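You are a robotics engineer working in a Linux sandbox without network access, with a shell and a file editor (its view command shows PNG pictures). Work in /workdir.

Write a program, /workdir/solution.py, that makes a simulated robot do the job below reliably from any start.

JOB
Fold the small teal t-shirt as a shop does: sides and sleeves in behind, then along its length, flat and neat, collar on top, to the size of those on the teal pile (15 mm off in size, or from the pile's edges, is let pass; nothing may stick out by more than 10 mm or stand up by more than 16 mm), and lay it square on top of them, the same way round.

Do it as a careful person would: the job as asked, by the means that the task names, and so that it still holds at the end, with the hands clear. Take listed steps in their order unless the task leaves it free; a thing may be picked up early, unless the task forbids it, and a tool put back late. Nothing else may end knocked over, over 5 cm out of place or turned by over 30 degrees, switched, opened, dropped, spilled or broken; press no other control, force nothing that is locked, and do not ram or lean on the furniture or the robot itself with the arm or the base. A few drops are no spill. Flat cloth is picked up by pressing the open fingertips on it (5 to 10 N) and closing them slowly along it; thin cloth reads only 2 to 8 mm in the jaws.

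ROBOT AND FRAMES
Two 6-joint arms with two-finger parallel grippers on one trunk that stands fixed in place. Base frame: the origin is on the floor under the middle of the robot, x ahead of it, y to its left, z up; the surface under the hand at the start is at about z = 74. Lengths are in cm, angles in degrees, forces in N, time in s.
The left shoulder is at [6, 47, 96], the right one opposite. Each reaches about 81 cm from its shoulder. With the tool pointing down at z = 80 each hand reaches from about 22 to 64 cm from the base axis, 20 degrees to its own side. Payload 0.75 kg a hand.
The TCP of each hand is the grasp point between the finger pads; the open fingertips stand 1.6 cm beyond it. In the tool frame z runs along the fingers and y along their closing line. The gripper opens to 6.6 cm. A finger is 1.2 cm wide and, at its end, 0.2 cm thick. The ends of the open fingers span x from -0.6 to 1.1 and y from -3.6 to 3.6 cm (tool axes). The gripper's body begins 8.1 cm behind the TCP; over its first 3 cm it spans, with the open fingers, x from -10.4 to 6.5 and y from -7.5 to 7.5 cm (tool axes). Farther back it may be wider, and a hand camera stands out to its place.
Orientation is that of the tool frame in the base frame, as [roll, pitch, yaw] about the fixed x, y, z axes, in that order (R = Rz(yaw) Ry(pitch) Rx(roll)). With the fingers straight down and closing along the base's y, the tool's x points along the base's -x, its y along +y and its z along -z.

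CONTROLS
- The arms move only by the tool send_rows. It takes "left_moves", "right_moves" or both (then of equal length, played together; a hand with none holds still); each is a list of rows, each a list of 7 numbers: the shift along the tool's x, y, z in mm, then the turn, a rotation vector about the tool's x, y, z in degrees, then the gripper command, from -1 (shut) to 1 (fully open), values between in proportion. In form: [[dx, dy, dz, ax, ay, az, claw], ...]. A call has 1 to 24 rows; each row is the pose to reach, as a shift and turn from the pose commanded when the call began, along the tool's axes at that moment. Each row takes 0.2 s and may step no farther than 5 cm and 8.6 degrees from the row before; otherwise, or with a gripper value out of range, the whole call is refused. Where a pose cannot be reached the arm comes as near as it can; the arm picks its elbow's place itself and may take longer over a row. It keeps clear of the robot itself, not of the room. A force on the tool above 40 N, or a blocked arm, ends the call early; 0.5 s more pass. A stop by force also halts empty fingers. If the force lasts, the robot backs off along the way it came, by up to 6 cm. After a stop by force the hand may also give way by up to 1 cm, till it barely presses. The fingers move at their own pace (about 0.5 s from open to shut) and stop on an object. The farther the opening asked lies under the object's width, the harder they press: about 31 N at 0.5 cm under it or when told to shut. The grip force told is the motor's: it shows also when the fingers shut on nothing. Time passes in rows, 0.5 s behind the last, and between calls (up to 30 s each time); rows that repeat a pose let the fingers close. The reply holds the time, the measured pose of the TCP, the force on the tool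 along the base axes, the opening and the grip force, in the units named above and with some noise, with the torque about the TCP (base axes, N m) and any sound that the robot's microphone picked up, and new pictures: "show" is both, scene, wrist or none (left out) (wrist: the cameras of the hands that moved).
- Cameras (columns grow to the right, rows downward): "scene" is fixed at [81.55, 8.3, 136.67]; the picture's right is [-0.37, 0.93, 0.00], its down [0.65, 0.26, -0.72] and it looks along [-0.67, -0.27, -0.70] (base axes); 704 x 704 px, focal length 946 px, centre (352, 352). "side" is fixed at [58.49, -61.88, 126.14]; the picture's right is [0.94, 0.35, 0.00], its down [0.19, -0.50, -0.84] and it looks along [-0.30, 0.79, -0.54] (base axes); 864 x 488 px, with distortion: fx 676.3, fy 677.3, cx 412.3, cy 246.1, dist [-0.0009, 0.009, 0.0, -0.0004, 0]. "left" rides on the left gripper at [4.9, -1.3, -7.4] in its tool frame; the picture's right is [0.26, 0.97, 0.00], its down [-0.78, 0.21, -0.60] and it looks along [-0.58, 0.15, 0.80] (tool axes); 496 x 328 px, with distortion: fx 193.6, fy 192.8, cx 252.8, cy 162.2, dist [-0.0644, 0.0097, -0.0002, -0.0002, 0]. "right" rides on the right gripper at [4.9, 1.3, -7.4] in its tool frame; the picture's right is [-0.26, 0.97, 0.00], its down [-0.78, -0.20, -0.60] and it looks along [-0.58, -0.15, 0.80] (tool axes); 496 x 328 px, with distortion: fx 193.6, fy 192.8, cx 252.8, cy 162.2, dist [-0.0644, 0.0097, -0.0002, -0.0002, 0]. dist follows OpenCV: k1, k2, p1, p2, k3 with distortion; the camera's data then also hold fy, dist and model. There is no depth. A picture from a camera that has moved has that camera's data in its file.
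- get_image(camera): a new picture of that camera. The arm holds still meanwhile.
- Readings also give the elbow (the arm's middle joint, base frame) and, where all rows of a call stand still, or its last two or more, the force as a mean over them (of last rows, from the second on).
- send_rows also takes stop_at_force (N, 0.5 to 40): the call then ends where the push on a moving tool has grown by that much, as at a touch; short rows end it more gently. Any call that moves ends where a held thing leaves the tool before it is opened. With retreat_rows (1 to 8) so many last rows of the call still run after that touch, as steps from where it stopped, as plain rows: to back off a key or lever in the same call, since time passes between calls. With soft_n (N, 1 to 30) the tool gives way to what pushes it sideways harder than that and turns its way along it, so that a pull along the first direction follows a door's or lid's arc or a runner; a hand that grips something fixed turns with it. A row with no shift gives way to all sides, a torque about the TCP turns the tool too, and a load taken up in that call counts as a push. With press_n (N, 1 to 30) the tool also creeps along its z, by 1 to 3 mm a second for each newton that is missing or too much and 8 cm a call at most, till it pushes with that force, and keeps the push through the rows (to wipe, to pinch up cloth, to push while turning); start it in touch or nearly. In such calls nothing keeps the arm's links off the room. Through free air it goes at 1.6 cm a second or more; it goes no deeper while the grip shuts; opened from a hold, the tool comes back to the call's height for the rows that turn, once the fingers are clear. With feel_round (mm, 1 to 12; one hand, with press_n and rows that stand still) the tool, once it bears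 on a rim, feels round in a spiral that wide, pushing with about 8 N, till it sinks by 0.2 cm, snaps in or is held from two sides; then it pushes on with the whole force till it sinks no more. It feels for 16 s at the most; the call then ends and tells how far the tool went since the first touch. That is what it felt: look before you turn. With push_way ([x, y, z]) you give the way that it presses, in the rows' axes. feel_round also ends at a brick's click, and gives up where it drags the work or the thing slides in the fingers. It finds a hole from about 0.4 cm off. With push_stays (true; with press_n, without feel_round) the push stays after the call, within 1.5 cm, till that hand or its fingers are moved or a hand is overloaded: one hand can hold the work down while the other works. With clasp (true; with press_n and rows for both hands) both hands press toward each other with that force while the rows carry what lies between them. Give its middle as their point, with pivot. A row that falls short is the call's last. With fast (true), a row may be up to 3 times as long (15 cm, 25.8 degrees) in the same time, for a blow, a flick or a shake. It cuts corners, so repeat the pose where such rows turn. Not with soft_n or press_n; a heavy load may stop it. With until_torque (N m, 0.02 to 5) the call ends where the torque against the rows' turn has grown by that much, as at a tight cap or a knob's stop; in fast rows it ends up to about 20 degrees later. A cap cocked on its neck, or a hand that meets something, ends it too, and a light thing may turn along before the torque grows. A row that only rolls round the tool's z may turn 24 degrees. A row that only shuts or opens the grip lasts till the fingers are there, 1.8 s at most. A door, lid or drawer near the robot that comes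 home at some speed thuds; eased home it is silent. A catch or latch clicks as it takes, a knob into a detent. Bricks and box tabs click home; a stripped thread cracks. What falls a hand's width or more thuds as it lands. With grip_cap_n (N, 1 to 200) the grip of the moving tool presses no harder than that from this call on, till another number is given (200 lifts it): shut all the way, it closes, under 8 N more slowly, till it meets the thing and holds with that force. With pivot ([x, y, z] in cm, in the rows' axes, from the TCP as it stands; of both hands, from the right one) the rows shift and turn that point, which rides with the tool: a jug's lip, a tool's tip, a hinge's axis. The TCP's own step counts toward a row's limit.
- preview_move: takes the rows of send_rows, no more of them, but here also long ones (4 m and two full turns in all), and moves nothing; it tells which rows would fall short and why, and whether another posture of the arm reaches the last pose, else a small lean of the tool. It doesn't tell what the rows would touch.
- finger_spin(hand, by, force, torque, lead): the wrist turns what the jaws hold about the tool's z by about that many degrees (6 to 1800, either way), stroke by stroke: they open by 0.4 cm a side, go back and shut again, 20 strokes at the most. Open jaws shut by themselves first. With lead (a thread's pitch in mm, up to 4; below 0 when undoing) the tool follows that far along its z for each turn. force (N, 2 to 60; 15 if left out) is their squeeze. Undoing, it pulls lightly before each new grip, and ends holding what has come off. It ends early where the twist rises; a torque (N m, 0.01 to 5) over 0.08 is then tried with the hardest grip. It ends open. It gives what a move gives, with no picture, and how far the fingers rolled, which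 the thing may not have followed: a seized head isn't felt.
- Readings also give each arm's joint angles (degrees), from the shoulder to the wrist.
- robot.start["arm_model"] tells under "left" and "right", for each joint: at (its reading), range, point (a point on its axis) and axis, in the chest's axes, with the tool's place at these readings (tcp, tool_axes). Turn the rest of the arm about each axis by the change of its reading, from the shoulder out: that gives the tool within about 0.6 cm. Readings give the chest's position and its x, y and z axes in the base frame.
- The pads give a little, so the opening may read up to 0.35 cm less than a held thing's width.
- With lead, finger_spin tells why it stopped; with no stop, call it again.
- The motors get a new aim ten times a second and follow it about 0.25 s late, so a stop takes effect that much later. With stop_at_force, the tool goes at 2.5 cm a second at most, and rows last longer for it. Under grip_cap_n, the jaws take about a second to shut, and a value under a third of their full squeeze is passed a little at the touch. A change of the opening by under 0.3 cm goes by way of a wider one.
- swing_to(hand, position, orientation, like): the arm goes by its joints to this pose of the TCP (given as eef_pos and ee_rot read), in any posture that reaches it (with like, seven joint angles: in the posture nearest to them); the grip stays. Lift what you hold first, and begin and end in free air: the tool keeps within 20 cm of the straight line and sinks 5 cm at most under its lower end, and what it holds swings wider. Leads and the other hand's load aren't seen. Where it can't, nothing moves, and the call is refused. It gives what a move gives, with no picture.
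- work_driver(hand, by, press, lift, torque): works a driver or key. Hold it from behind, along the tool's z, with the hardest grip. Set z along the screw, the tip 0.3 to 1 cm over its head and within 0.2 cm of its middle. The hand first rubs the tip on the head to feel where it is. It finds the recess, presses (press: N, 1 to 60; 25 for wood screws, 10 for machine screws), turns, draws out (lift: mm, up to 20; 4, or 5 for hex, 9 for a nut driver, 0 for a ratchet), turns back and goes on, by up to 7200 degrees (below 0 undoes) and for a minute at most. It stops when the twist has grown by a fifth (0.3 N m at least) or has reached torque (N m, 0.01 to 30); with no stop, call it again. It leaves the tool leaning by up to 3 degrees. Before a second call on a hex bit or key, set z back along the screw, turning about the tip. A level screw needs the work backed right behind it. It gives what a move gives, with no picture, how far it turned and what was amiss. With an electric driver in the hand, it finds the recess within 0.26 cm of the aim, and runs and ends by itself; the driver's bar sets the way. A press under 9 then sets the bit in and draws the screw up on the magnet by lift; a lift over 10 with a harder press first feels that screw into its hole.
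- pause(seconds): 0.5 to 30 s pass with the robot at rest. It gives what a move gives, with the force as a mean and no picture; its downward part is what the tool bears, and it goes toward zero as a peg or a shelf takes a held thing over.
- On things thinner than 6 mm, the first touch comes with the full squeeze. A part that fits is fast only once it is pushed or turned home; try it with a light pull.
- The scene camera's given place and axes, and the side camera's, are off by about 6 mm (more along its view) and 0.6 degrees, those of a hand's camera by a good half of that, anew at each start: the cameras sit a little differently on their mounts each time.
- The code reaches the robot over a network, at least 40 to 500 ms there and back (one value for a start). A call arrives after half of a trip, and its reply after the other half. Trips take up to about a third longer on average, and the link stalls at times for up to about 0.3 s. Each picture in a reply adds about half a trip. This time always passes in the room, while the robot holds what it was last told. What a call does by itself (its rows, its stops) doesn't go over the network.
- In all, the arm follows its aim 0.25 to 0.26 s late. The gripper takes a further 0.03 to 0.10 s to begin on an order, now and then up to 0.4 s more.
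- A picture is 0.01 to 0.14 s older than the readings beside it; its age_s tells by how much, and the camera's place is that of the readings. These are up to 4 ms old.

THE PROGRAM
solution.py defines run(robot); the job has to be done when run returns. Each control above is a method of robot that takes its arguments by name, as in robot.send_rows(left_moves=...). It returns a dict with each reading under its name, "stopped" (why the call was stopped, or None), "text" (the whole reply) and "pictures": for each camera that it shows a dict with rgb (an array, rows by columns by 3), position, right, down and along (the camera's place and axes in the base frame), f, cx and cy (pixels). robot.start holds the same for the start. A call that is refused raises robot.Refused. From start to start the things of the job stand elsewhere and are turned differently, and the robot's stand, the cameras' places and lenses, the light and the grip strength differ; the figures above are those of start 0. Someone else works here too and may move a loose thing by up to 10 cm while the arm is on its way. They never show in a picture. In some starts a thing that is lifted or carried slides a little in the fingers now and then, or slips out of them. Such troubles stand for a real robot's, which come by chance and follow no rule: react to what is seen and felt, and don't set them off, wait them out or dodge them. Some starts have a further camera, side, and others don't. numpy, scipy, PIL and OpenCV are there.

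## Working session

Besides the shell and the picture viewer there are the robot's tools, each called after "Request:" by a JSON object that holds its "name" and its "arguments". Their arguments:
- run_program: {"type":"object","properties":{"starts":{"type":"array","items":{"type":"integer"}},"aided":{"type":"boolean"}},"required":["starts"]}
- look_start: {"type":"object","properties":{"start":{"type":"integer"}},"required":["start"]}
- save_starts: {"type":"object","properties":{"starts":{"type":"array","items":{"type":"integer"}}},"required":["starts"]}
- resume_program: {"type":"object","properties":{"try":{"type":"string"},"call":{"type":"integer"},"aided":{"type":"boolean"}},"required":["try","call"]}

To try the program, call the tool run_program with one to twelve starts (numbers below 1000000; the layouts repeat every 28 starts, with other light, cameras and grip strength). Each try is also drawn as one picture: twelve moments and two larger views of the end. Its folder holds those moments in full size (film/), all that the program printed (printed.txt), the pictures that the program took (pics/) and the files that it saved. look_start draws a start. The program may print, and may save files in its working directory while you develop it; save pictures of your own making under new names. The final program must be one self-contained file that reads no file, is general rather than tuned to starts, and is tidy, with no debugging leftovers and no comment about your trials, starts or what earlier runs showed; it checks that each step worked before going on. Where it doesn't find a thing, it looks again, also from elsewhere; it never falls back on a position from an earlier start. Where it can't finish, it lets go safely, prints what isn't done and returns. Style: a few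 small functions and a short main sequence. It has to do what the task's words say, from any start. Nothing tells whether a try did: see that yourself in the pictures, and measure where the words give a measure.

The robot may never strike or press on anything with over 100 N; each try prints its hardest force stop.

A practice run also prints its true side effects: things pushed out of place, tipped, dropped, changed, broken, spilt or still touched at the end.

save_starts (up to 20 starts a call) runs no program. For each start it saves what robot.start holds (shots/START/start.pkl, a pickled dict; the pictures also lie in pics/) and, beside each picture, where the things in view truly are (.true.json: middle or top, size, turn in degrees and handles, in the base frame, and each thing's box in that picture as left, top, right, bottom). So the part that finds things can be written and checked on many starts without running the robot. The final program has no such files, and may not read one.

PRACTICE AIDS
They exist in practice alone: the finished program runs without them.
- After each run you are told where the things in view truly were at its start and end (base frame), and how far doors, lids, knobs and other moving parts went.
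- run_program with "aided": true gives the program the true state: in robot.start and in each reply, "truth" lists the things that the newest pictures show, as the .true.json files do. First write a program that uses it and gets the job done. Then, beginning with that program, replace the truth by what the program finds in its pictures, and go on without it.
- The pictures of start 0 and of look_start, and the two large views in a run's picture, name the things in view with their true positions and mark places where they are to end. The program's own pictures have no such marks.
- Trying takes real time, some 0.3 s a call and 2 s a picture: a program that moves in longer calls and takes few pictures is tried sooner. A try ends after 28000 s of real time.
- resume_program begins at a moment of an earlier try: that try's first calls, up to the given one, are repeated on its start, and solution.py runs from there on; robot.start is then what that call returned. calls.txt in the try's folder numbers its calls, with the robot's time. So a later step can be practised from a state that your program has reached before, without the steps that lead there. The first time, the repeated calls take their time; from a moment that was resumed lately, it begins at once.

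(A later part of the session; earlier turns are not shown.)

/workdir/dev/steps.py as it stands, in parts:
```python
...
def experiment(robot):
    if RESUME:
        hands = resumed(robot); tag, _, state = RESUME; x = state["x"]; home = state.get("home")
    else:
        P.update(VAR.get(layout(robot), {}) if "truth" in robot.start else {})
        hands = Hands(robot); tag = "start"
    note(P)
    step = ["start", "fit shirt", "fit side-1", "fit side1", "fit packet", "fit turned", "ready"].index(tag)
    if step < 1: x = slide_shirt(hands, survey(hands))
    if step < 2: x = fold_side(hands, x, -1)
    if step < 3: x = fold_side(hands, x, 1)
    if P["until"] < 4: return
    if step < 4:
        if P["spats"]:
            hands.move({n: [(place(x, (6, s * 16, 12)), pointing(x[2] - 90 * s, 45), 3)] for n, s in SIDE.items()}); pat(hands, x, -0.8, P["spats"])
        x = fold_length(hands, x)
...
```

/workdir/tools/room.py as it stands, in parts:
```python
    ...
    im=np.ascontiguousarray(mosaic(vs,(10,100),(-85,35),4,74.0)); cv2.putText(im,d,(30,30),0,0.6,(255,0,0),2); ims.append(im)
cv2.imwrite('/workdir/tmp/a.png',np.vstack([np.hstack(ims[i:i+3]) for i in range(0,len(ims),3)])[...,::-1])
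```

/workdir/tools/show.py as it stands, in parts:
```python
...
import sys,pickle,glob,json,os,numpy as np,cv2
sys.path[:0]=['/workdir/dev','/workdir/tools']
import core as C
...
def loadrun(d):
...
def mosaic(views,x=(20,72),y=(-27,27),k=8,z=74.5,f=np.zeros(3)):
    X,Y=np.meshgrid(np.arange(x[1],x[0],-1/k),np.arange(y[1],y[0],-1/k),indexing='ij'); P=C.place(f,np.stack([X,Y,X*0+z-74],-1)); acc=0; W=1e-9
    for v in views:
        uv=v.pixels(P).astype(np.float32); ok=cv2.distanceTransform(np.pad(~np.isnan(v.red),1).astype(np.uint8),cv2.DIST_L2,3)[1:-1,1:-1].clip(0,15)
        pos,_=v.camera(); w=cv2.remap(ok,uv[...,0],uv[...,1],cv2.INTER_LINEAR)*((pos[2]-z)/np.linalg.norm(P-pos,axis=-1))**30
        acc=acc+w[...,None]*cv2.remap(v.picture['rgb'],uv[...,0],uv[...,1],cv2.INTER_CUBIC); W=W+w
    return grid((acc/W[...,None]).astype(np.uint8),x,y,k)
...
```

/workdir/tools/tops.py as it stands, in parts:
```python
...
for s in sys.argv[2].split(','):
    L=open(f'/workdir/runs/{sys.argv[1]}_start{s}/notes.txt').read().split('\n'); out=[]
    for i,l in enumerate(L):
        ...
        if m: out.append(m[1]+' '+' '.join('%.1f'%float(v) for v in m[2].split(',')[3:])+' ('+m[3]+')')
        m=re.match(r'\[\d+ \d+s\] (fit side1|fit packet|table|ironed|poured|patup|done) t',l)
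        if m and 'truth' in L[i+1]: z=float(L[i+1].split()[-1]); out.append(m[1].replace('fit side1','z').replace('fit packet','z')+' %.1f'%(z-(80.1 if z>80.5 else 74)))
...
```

```bash
cd /workdir && ls runs/020_start20/pics | grep png | awk -F_ '$1>195 && $1<232' | tr '\n' ' '; python3 - <<'E'
import sys
sys.path[:0]=['/workdir/dev','/workdir/tools']
from show import *
ims=[]
for s in (11,19,6,23,8,25,22,15,12):
    V,S,F,log=loadrun(f'/workdir/runs/020_start{s}')
    for tag,n in (('pressed left','left'),('pinched left','left'),('pressed right','right'),('pinched right','right')):
        t=max([t for t in V if t.startswith(tag)],key=len); im=np.ascontiguousarray(V[t][0].picture['rgb'][30:200,130:370,::-1]); cv2.putText(im,f"{s} {tag} {S[t][2][n]['gap']}",(3,165),0,0.45,(0,255,255),1); ims.append(im)
f=sorted(glob.glob('/workdir/runs/020_start20/pics/*.png')); f=[x for x in f if 195<int(x.split('/')[-1][:3])<232]
for x in f:
    if 'side' in x: continue
    im=np.ascontiguousarray(cv2.imread(x)[30:200,130:370]); cv2.putText(im,'20 '+x.split('/')[-1],(3,165),0,0.45,(0,255,255),1); ims.append(im)
ims+=[ims[0]*0]*(-len(ims)%8)
cv2.imwrite('/tmp/a.png',np.vstack([np.hstack(ims[i:i+8]) for i in range(0,len(ims),8)]))
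E
```

```text
197_right.png 199_right.png 201_right.png 206_side.png 211_right.png 213_right.png 215_right.png 217_right.png 220_left.png 224_left.png 226_left.png 228_right.png 231_right.png 
```

View /tmp/a.png

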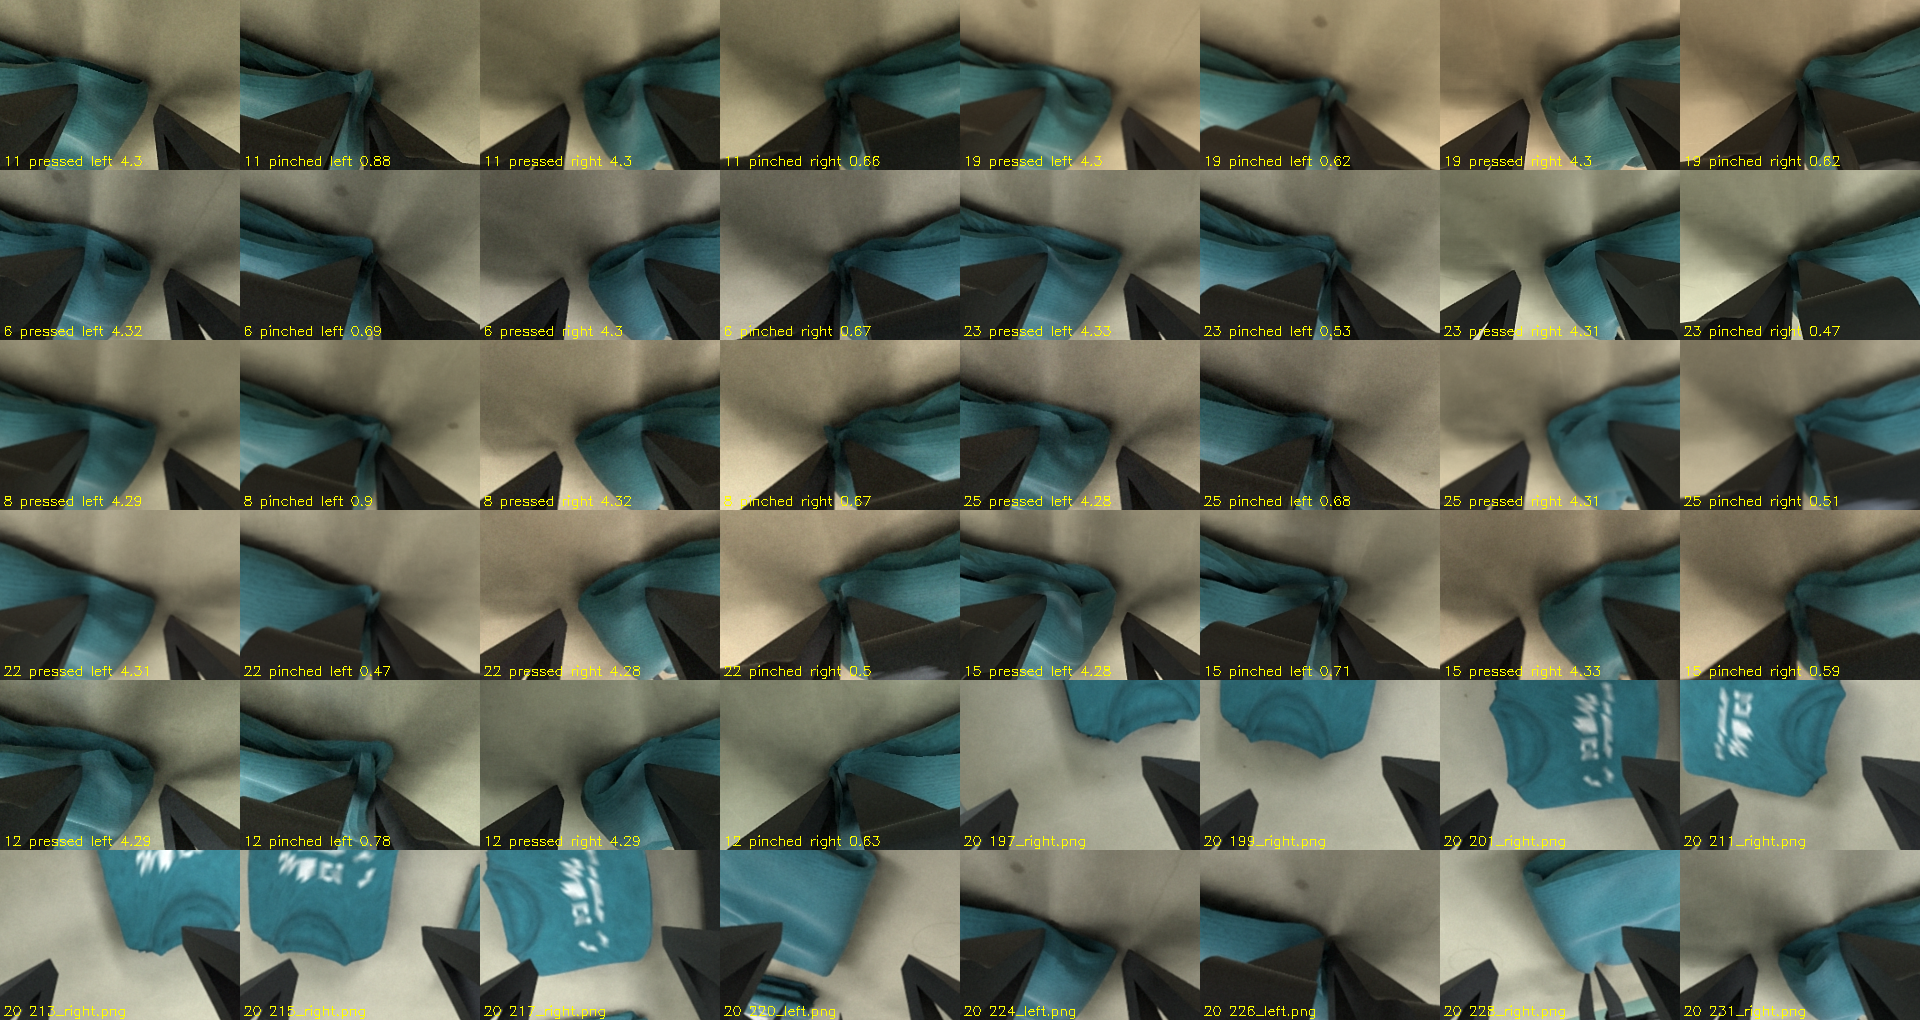

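```bash
cd /workdir && cat > tools/cuff.py <<'E'
import sys
sys.path[:0]=['/workdir/dev','/workdir/tools']
from show import *
ims=[]
for s in sys.argv[2].split(','):
    V,S,F,log=loadrun(f'/workdir/runs/{sys.argv[1]}_start{s}')
    a,b=S['fit side-1'][1],S['fit side1'][1]
    for tag in ('pressed left','pinched left','laid'):
        t=[t for t in V if t.rstrip('+')==tag and a<S[t][1]<b][-1]; im=np.ascontiguousarray(V[t][0].picture['rgb'][10:220,110:390,::-1]); cv2.putText(im,f"{s} {tag} {S[t][2]['left']['gap']}",(3,205),0,0.45,(0,255,255),1); ims.append(im)
    im=[v for v in V[t] if v.arm.name=='right'][0].picture['rgb'][::-1,::-1,::-1]; ims.append(cv2.resize(im[:240,100:420],(280,210)))
    for t in ('ov side-1','ov side1'): ims.append(np.ascontiguousarray(mosaic(V[t],(19,40),(-14,14),10,74.7,S['fit'+t[2:]][3]['x'])[:210,:280,::-1]))
cv2.imwrite('/tmp/a.png',np.vstack([np.hstack(ims[i:i+6]) for i in range(0,len(ims),6)]))
E
python3 tools/cuff.py 020 11,8,23,6,25,15,12; for s in 11 8 23 6 25 15 12; do grep -h "fit shirt \[\|fit side-1 \[\|fit side1 \[" runs/020_start$s/notes.txt | sed 's/guess.*//;s/.*s\] fit//' | tr '\n' ' '; echo; done
```

```text
 shirt [26.71, 2.24, -2.14] [0.88]   shirt [27.27, 2.0, -2.22] [0.78]   shirt [27.15, 1.88, -1.82] [0.95]   side-1 [26.85, 1.15, -1.72, 8.4, 7.69] [0.89]   side1 [26.21, 1.05, -0.6, 7.34, 8.47, 8.89, 8.63] [0.98]  
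 shirt [27.06, 0.74, 0.47] [0.86]   side-1 [26.97, -0.35, 1.64, 8.87, 8.05] [0.9]   side1 [26.56, 0.23, 1.08, 8.95, 8.29, 8.12, 8.38] [0.97]  
 shirt [27.22, 1.43, -0.42] [0.81]   side-1 [26.76, 0.12, 0.67, 7.96, 7.93] [0.93]   side1 [26.04, 0.26, 1.55, 7.84, 8.42, 7.43, 8.9] [0.98]  
 shirt [26.79, -0.67, 1.59] [0.87]   side-1 [26.6, -1.65, 2.04, 8.18, 8.18] [0.94]   side1 [26.16, -0.54, 0.63, 8.34, 8.3, 7.85, 8.61] [1.0]  
 shirt [27.06, -0.58, 2.33] [0.65]   shirt [27.0, -0.52, 2.04] [0.78]   side-1 [26.97, -1.4, 3.05, 8.36, 8.24] [0.89]   side1 [26.74, -2.33, 2.35, 6.96, 7.51, 9.74, 9.82] [0.85]  
 shirt [28.09, -1.88, 3.0] [0.66]   shirt [28.1, -1.8, 2.59] [0.72]   shirt [27.41, -0.14, 2.03] [0.6]   shirt [27.18, 0.01, 1.27] [0.65]   side-1 [26.52, -3.88, 6.94, 7.94, 8.57] [0.88]   side1 [25.79, -3.07, 6.52, 8.9, 8.87, 8.18, 9.28] [0.92]  
 shirt [26.91, -0.81, 1.57] [0.79]   shirt [26.93, -0.77, 1.46] [0.94]   side-1 [26.62, -1.97, 2.87, 8.61, 8.15] [0.94]   side1 [26.18, -0.84, 1.47, 8.9, 8.22, 7.69, 9.43] [0.98]  
```

View /tmp/a.png

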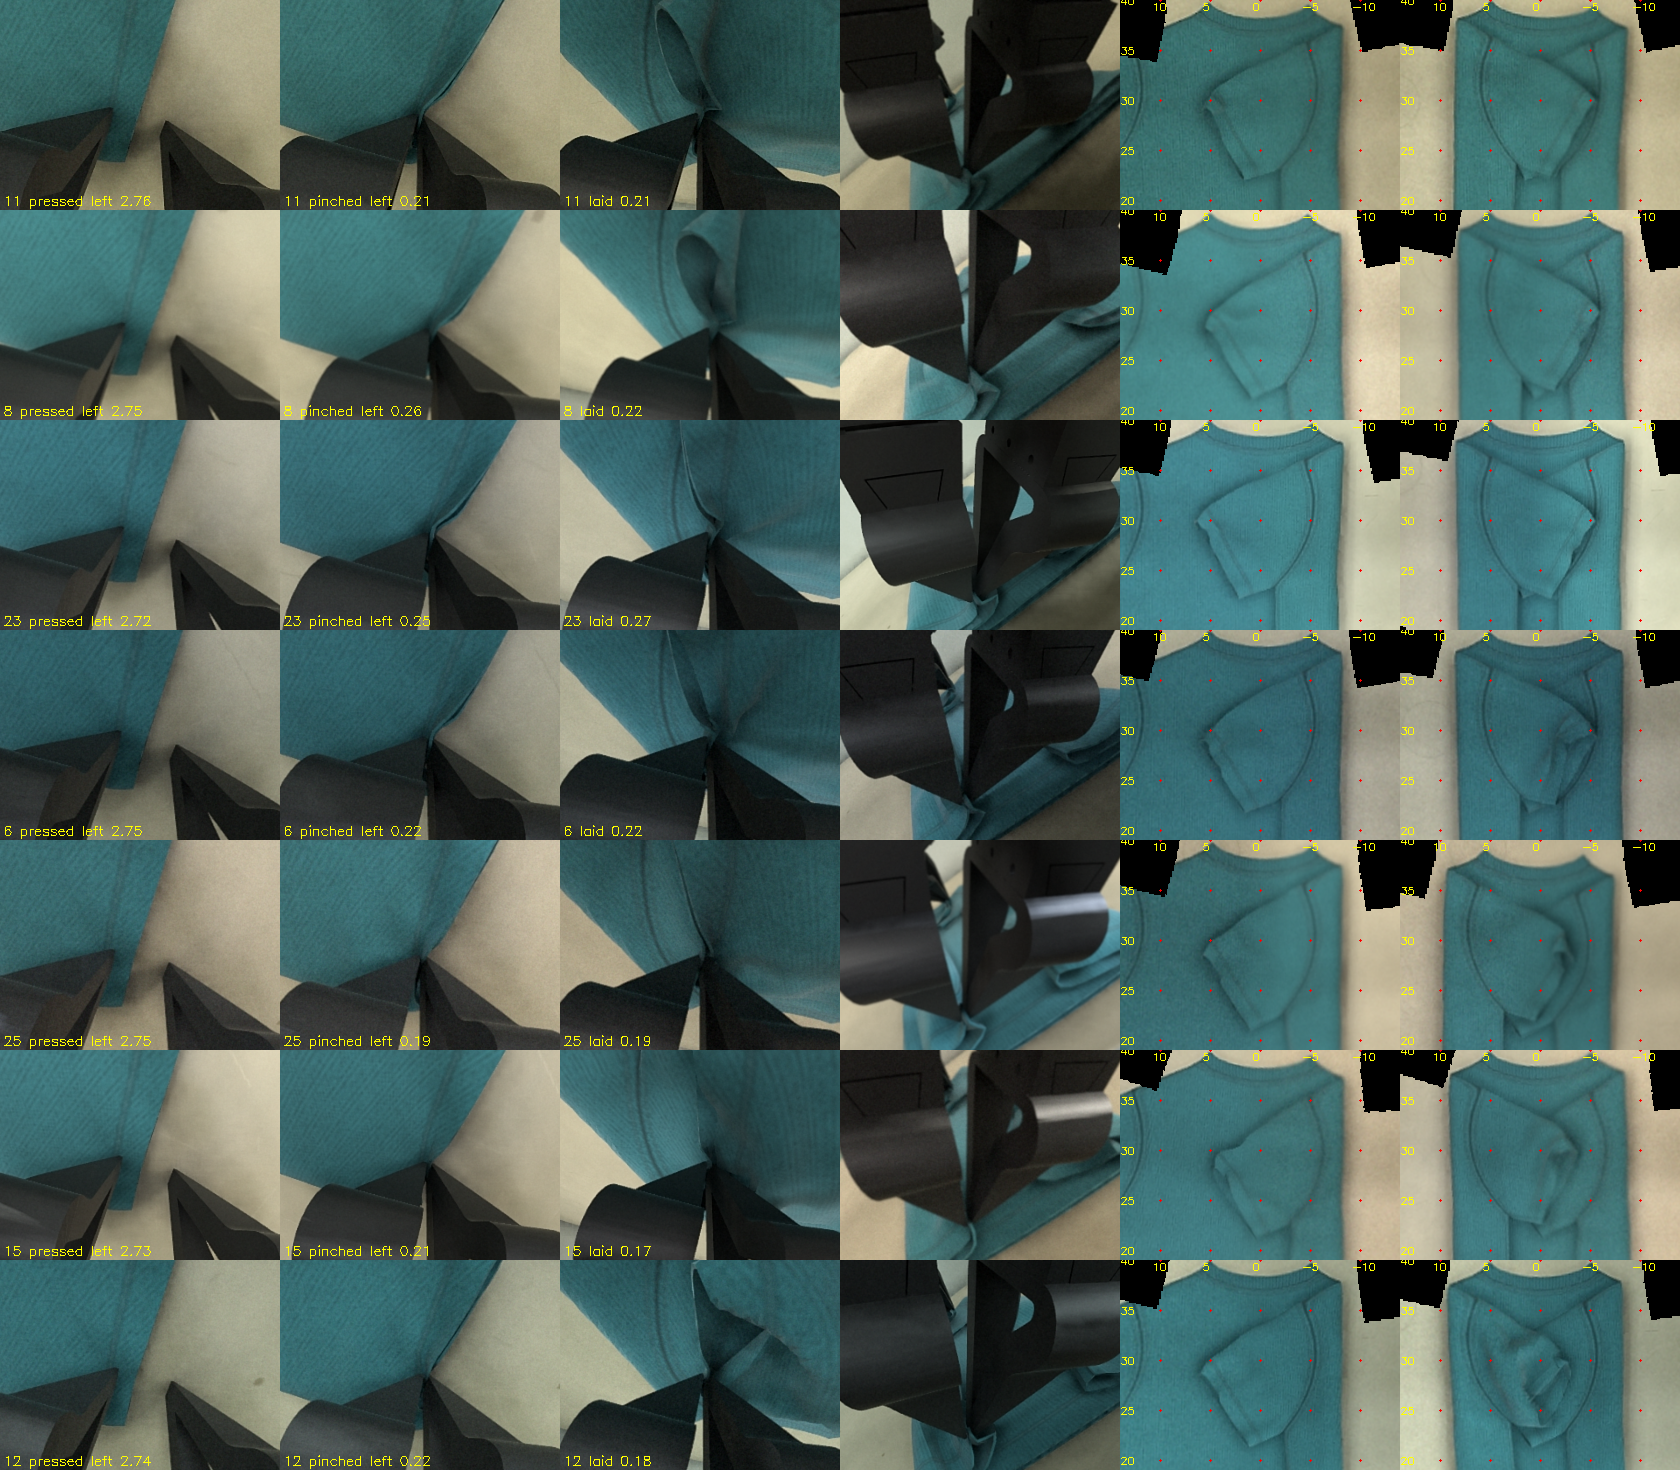

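```bash
cd /workdir && python3 tools/show.py /tmp/a.png 3 600 020 15,25,11,23,22,19 'ov:ov shirt@22,72,-28,28,74.3'; grep -h "survey\|dragged" runs/020_start{15,25}/notes.txt | cut -c1-420; for d in runs/018_* runs/020_*; do echo $d $(grep -h "fit shirt \[" $d/notes.txt | sed 's/start.*//;s/.*s\] fit shirt//'); done
```

```text
[37 87s] survey [24.32, -8.84, 3.27] [0.16, 0.27, 0.2, 0.39, 0.16, 0.29, 0.36, 0.27, 0.15, 0.13, 0.18, 0.21, 0.26, 0.25, 0.42, 0.26, 0.3, 0.15] [-0.71, -0.09, 0.07, 1.78, 0.68, -2.76, -0.02, 0.14, 0.24, 0.3, -0.33, 0.01, 0.14, 0.06, -0.24, -0.25] [-0.74, 0.07, 0.04, 2.21, 0.54, -2.42, 0.0, -0.12, 0.14, -0.02, 0.14, -0.02, 0.14, 0.1, -0.06, -0.59]
[40 187s] dragged t 81.7 l [52.06, 12.3, 74.38] err [-0.06, -1.3, -0.05] gap 3.99 Fz 15.3 r [52.06, -12.33, 74.22] err [-0.06, 0.07, 0.0] gap 3.99 Fz 1.0
[56 287s] dragged t 109.7 l [46.86, 13.11, 74.4] err [-0.1, -0.49, 0.0] gap 3.99 Fz 17.6 r [47.29, -12.63, 74.22] err [0.33, -0.23, -0.01] gap 3.99 Fz 1.3
[192 2524s] dragged t 352.7 l [36.65, 10.52, 74.96] err [-1.35, -0.48, -0.32] gap 6.55 Fz 8.1 r [37.91, -31.92, 99.96] err [-0.09, 0.08, -0.04] gap 6.59 Fz -0.4
[209 2674s] dragged t 389.4 l [37.67, 10.63, 75.0] err [-0.33, -0.37, -0.56] gap 6.57 Fz 5.3 r [38.03, -32.2, 100.1] err [0.03, -0.2, 0.1] gap 6.59 Fz 1.2
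[37 80s] survey [28.96, -12.89, 1.89] [0.17, 0.22, 0.21, inf, 0.18, 0.31, 0.4, 0.23, inf, 0.14, 0.25, 0.25, 0.46, 0.3, 0.75, 0.34, 0.2, 0.17] [-0.29, -0.02, 0.06, 1.27, 0.91, -0.24, 0.04, 0.07, 0.19, 0.06, 0.29, -0.04, 0.16, 0.27, -0.06, -0.22] [0.05, -0.01, 0.31, -0.29, 0.36, -1.24, -0.05, -0.05, 0.1, 0.48, 0.55, 0.01, -0.2, -0.18, -0.17, -0.79]
[40 168s] dragged t 68.8 l [47.81, 12.73, 74.27] err [-0.1, -0.87, -0.2] gap 4.01 Fz 19.3 r [47.99, -12.62, 74.11] err [0.09, -0.22, -0.18] gap 4.01 Fz 0.8
[149 1301s] dragged t 225.7 l [36.61, 10.57, 74.92] err [-1.39, -0.43, -0.57] gap 6.55 Fz 7.6 r [38.02, -31.84, 99.62] err [0.02, 0.16, -0.38] gap 6.59 Fz 0.2
[160 1425s] dragged t 247.3 l [37.8, 10.64, 75.02] err [-0.2, -0.36, -0.39] gap 6.55 Fz 5.1 r [38.09, -31.88, 99.88] err [0.09, 0.12, -0.12] gap 6.59 Fz 0.9
runs/018_start0 [27.46, -0.89, 1.95] [0.68] guess [26.96, -0.35, -0.69] [27.18, -0.33, 2.71] [0.59] guess [26.74, 0.27, -0.41] [26.81, -0.01, 1.22] [0.65] guess [26.74, 0.27, -0.41]
runs/018_start11 [26.47, 1.34, -0.73] [0.88] guess [26.93, 0.4, 0.26]
runs/018_start12 [27.19, 0.25, 0.02] [0.78] guess [27.28, 0.23, -0.08]
runs/018_start15 [27.67, -1.69, 4.09] [0.63] guess [26.9, 0.04, -0.53] [27.25, -0.04, 2.08] [0.59] guess [27.09, 0.37, -0.63] [26.69, 0.35, 0.02] [0.61] guess [27.09, 0.37, -0.63]
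runs/018_start20 [26.72, 0.2, -0.73] [0.89] guess [26.84, -0.53, -0.98]
runs/018_start22 [27.11, -0.59, 1.38] [0.73] guess [26.89, -0.2, -0.9]
runs/018_start23 [27.1, 1.32, 0.02] [0.77] guess [27.28, 1.08, 0.16]
runs/018_start25 [27.19, -1.08, 3.46] [0.58] guess [26.76, 0.01, -0.95] [27.01, -0.89, 2.47] [0.65] guess [26.76, 0.01, -0.95] [27.3, -0.67, 2.69] [0.56] guess [26.56, 0.51, -0.43] [27.04, -0.46, 1.53] [0.65] guess [26.56, 0.51, -0.43]
runs/018_start27 [27.3, -1.68, 2.47] [0.73] guess [26.48, -0.15, -0.95] [27.29, -0.66, 3.25] [0.63] guess [26.94, 0.34, -0.69] [26.82, 0.66, 0.07] [0.59] guess [27.15, 0.56, -0.61] [26.35, 1.11, -1.73] [0.66] guess [27.15, 0.56, -0.61]
runs/018_start4 [26.6, 0.84, -0.07] [0.89] guess [26.8, 0.6, -0.14]
runs/018_start5 [27.09, 1.57, -0.67] [0.87] guess [27.28, 0.86, 0.14]
runs/018_start8 [27.34, 0.57, 2.27] [0.74] guess [27.36, 1.01, 0.15]
runs/020_start11 [26.71, 2.24, -2.14] [0.88] guess [26.92, 0.6, 0.14] [27.27, 2.0, -2.22] [0.78] guess [27.61, 0.66, 0.13] [27.15, 1.88, -1.82] [0.95] guess [27.61, 0.66, 0.13]
runs/020_start12 [26.91, -0.81, 1.57] [0.79] guess [26.77, -0.01, -0.41] [26.93, -0.77, 1.46] [0.94] guess [26.77, -0.01, -0.41]
runs/020_start15 [28.09, -1.88, 3.0] [0.66] guess [27.03, -0.49, -0.5] [28.1, -1.8, 2.59] [0.72] guess [27.03, -0.49, -0.5] [27.41, -0.14, 2.03] [0.6] guess [26.95, 0.34, -0.68] [27.18, 0.01, 1.27] [0.65] guess [26.95, 0.34, -0.68]
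runs/020_start19 [27.19, -0.48, 1.91] [0.7] guess [26.74, 0.63, -0.49] [26.93, -0.42, 1.74] [0.87] guess [26.74, 0.63, -0.49]
runs/020_start20 [26.41, -0.29, 0.6] [0.91] guess [26.52, -0.04, -0.72]
runs/020_start22 [27.42, -1.32, 2.55] [0.67] guess [27.0, -0.33, -0.67] [27.35, -1.22, 1.99] [0.74] guess [27.0, -0.33, -0.67] [27.22, -0.59, 2.82] [0.57] guess [26.71, 0.4, -0.52] [26.99, -0.36, 1.84] [0.69] guess [26.71, 0.4, -0.52]
runs/020_start23 [27.22, 1.43, -0.42] [0.81] guess [27.33, 0.99, 0.33]
runs/020_start25 [27.06, -0.58, 2.33] [0.65] guess [26.9, 0.06, -0.92] [27.0, -0.52, 2.04] [0.78] guess [26.9, 0.06, -0.92]
runs/020_start27 [27.56, -2.01, 4.23] [0.64] guess [26.47, -0.11, -0.9] [27.46, -1.86, 3.53] [0.74] guess [26.47, -0.11, -0.9] [27.43, -0.59, 2.99] [0.56] guess [27.02, 0.15, -0.25] [26.7, -0.22, 1.14] [0.61] guess [27.02, 0.15, -0.25]
runs/020_start4 [26.54, 1.07, -0.64] [0.9] guess [26.88, 0.68, -0.29]
runs/020_start6 [26.79, -0.67, 1.59] [0.87] guess [26.49, 0.18, -0.38]
runs/020_start8 [27.06, 0.74, 0.47] [0.86] guess [27.13, 1.14, -0.01]
```

View /tmp/a.png

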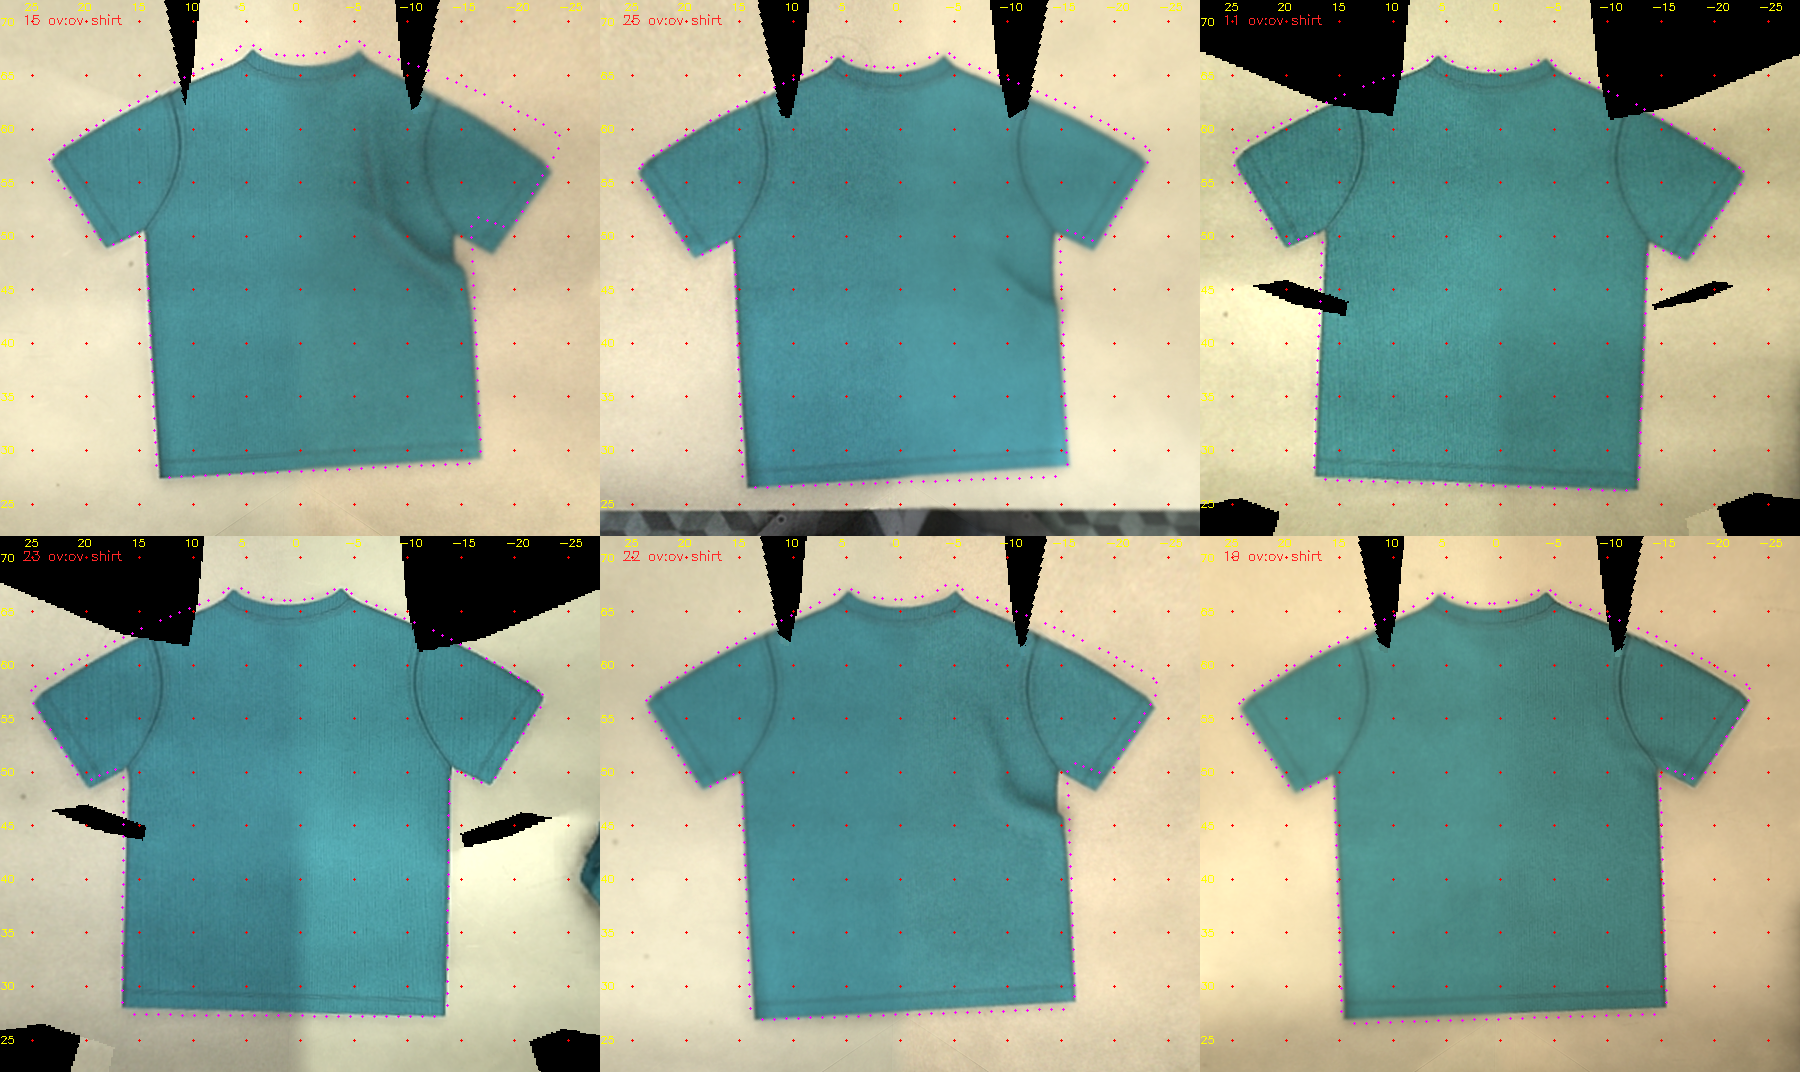

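```bash
cd /workdir && grep -h '!!' runs/0*/notes.txt | sed 's/^\[[0-9]* [0-9]*s\]//;s/[0-9.]\+/N/g;s/\(N, \)\+/N, /g' | cut -c1-220 | sort | uniq -c | sort -rn | head -20; for s in 19 23 8 22 15 12; do echo $s $(grep -o '^\[[0-9]* [0-9]*s' runs/020_start$s/notes.txt | tr -d '[s' | awk '{if ($2-p>200) printf "%d-%d ", p,$2; p=$2}'); done; grep -B3 -A2 '!!' runs/020_start12/notes.txt | cut -c1-170;  grep -B2 -A1 '!!' runs/020_start6/notes.txt | cut -c1-170
```

```text
     31  !! None ["left hand out of reach, approached as far as the arm can: row N (row N: the arm would meet the robot's body; short by N cm and N degrees)"]
     12  !! stopped in row N (left hand): the held thing left the tool; the commanded pose is now the measured one []
     11  !! None ["right hand out of reach, approached as far as the arm can: row N (row N: the arm would meet the robot's body; short by N cm and N degrees)"]
      9  !! stopped in row N (right hand): the held thing left the tool; the commanded pose is now the measured one []
      8  !! stopped in row N (left hand): the force on the tool passed its limit at N N (the readings are from after the stop); the commanded pose is now the measured one []
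      5  !! None ["left hand out of reach, approached as far as the arm can: row N (row N: the arm can't take that pose from this posture; short by N cm and N degrees)"]
      4  !! None ['right hand out of reach, approached as far as the arm can: row N (row N: joint N at its end (N is at the shoulder); short by N cm and N degrees)']
      3  !! None ['left hand out of reach, approached as far as the arm can: row N (row N: joint N at its end (N is at the shoulder); short by N cm and N degrees)']
      2  !! stopped in row N (right hand): the force on the tool passed its limit at N N (the readings are from after the stop); the commanded pose is now the measured one []
      1  !! stopped in row N (left hand): the force on the tool passed its limit at N N (the readings are from after the stop); the commanded pose is now the measured one ['left hand out of reach, approached as far as the arm ca
19 1670-2274 2896-3544
23 1652-2264 2939-3260 3260-3722
8 1681-2293 2950-3285 3285-3745
22 1659-2263 2904-3466
15 1683-2290 2290-2524 2984-3684
12 1649-2297 2958-3743
[273 4003s] pat t 497.2 l [39.73, -12.71, 81.37] err [0.09, -0.15, -0.54] gap 5.03 Fz 7.0 r [42.72, -20.12, 81.62] err [-0.03, 0.06, -0.66] gap 5.0 Fz 6.5
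[275 4017s] patup t 499.1 l [39.42, -12.55, 85.64] err [-0.45, 0.03, -0.26] gap 5.03 Fz -6.5 r [42.42, -20.23, 85.11] err [-0.23, -0.15, -0.79] gap 5.0 Fz -6.2
[275 4017s]       truth [[43.5, -6.7, 80.2], [44.4, -21.4, 80.3], [40.1, -13.3, 80.6], [42.3, -19.1, 82.7]] [46.9, -13.1, 80.3] 83.3
[276 4019s] !! None ["left hand out of reach, approached as far as the arm can: row 5 (row 5: the arm can't take that pose from this posture; short by 0.4 cm and 2.0 degr
[279 4023s] patted t 501.7 l [34.5, -5.86, 87.99] err [0.0, 0.0, 0.0] gap 6.59 Fz -5.9 r [42.76, -29.02, 87.33] err [0.0, 0.0, 0.0] gap 6.59 Fz 2.2
[279 4023s]       truth [[43.5, -6.7, 80.2], [44.4, -21.4, 80.3], [40.1, -13.3, 80.6], [42.3, -19.1, 82.7]] [46.9, -13.1, 80.3] 83.3
[57 264s] hover left t 90.4 l [28.43, -15.68, 82.03] err [-0.24, -0.23, 0.03] gap 6.59 Fz 1.2 r [55.95, -21.29, 74.19] err [1.09, 1.1, -0.71] gap 0.24 Fz 7.3
[58 267s] edge shift -0.25
[60 301s] !! None ['left hand out of reach, approached as far as the arm can: row 5 (row 5: joint 2 at its end (1 is at the shoulder); short by 0.0 cm and 0.0 degrees)']
[61 303s] pressed left t 94.0 l [28.97, -15.74, 74.64] err [0.18, -0.51, -0.26] gap 2.8 Fz 4.0 r [55.95, -21.28, 74.16] err [1.09, 1.12, -0.74] gap 0.24 Fz 6.6
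```

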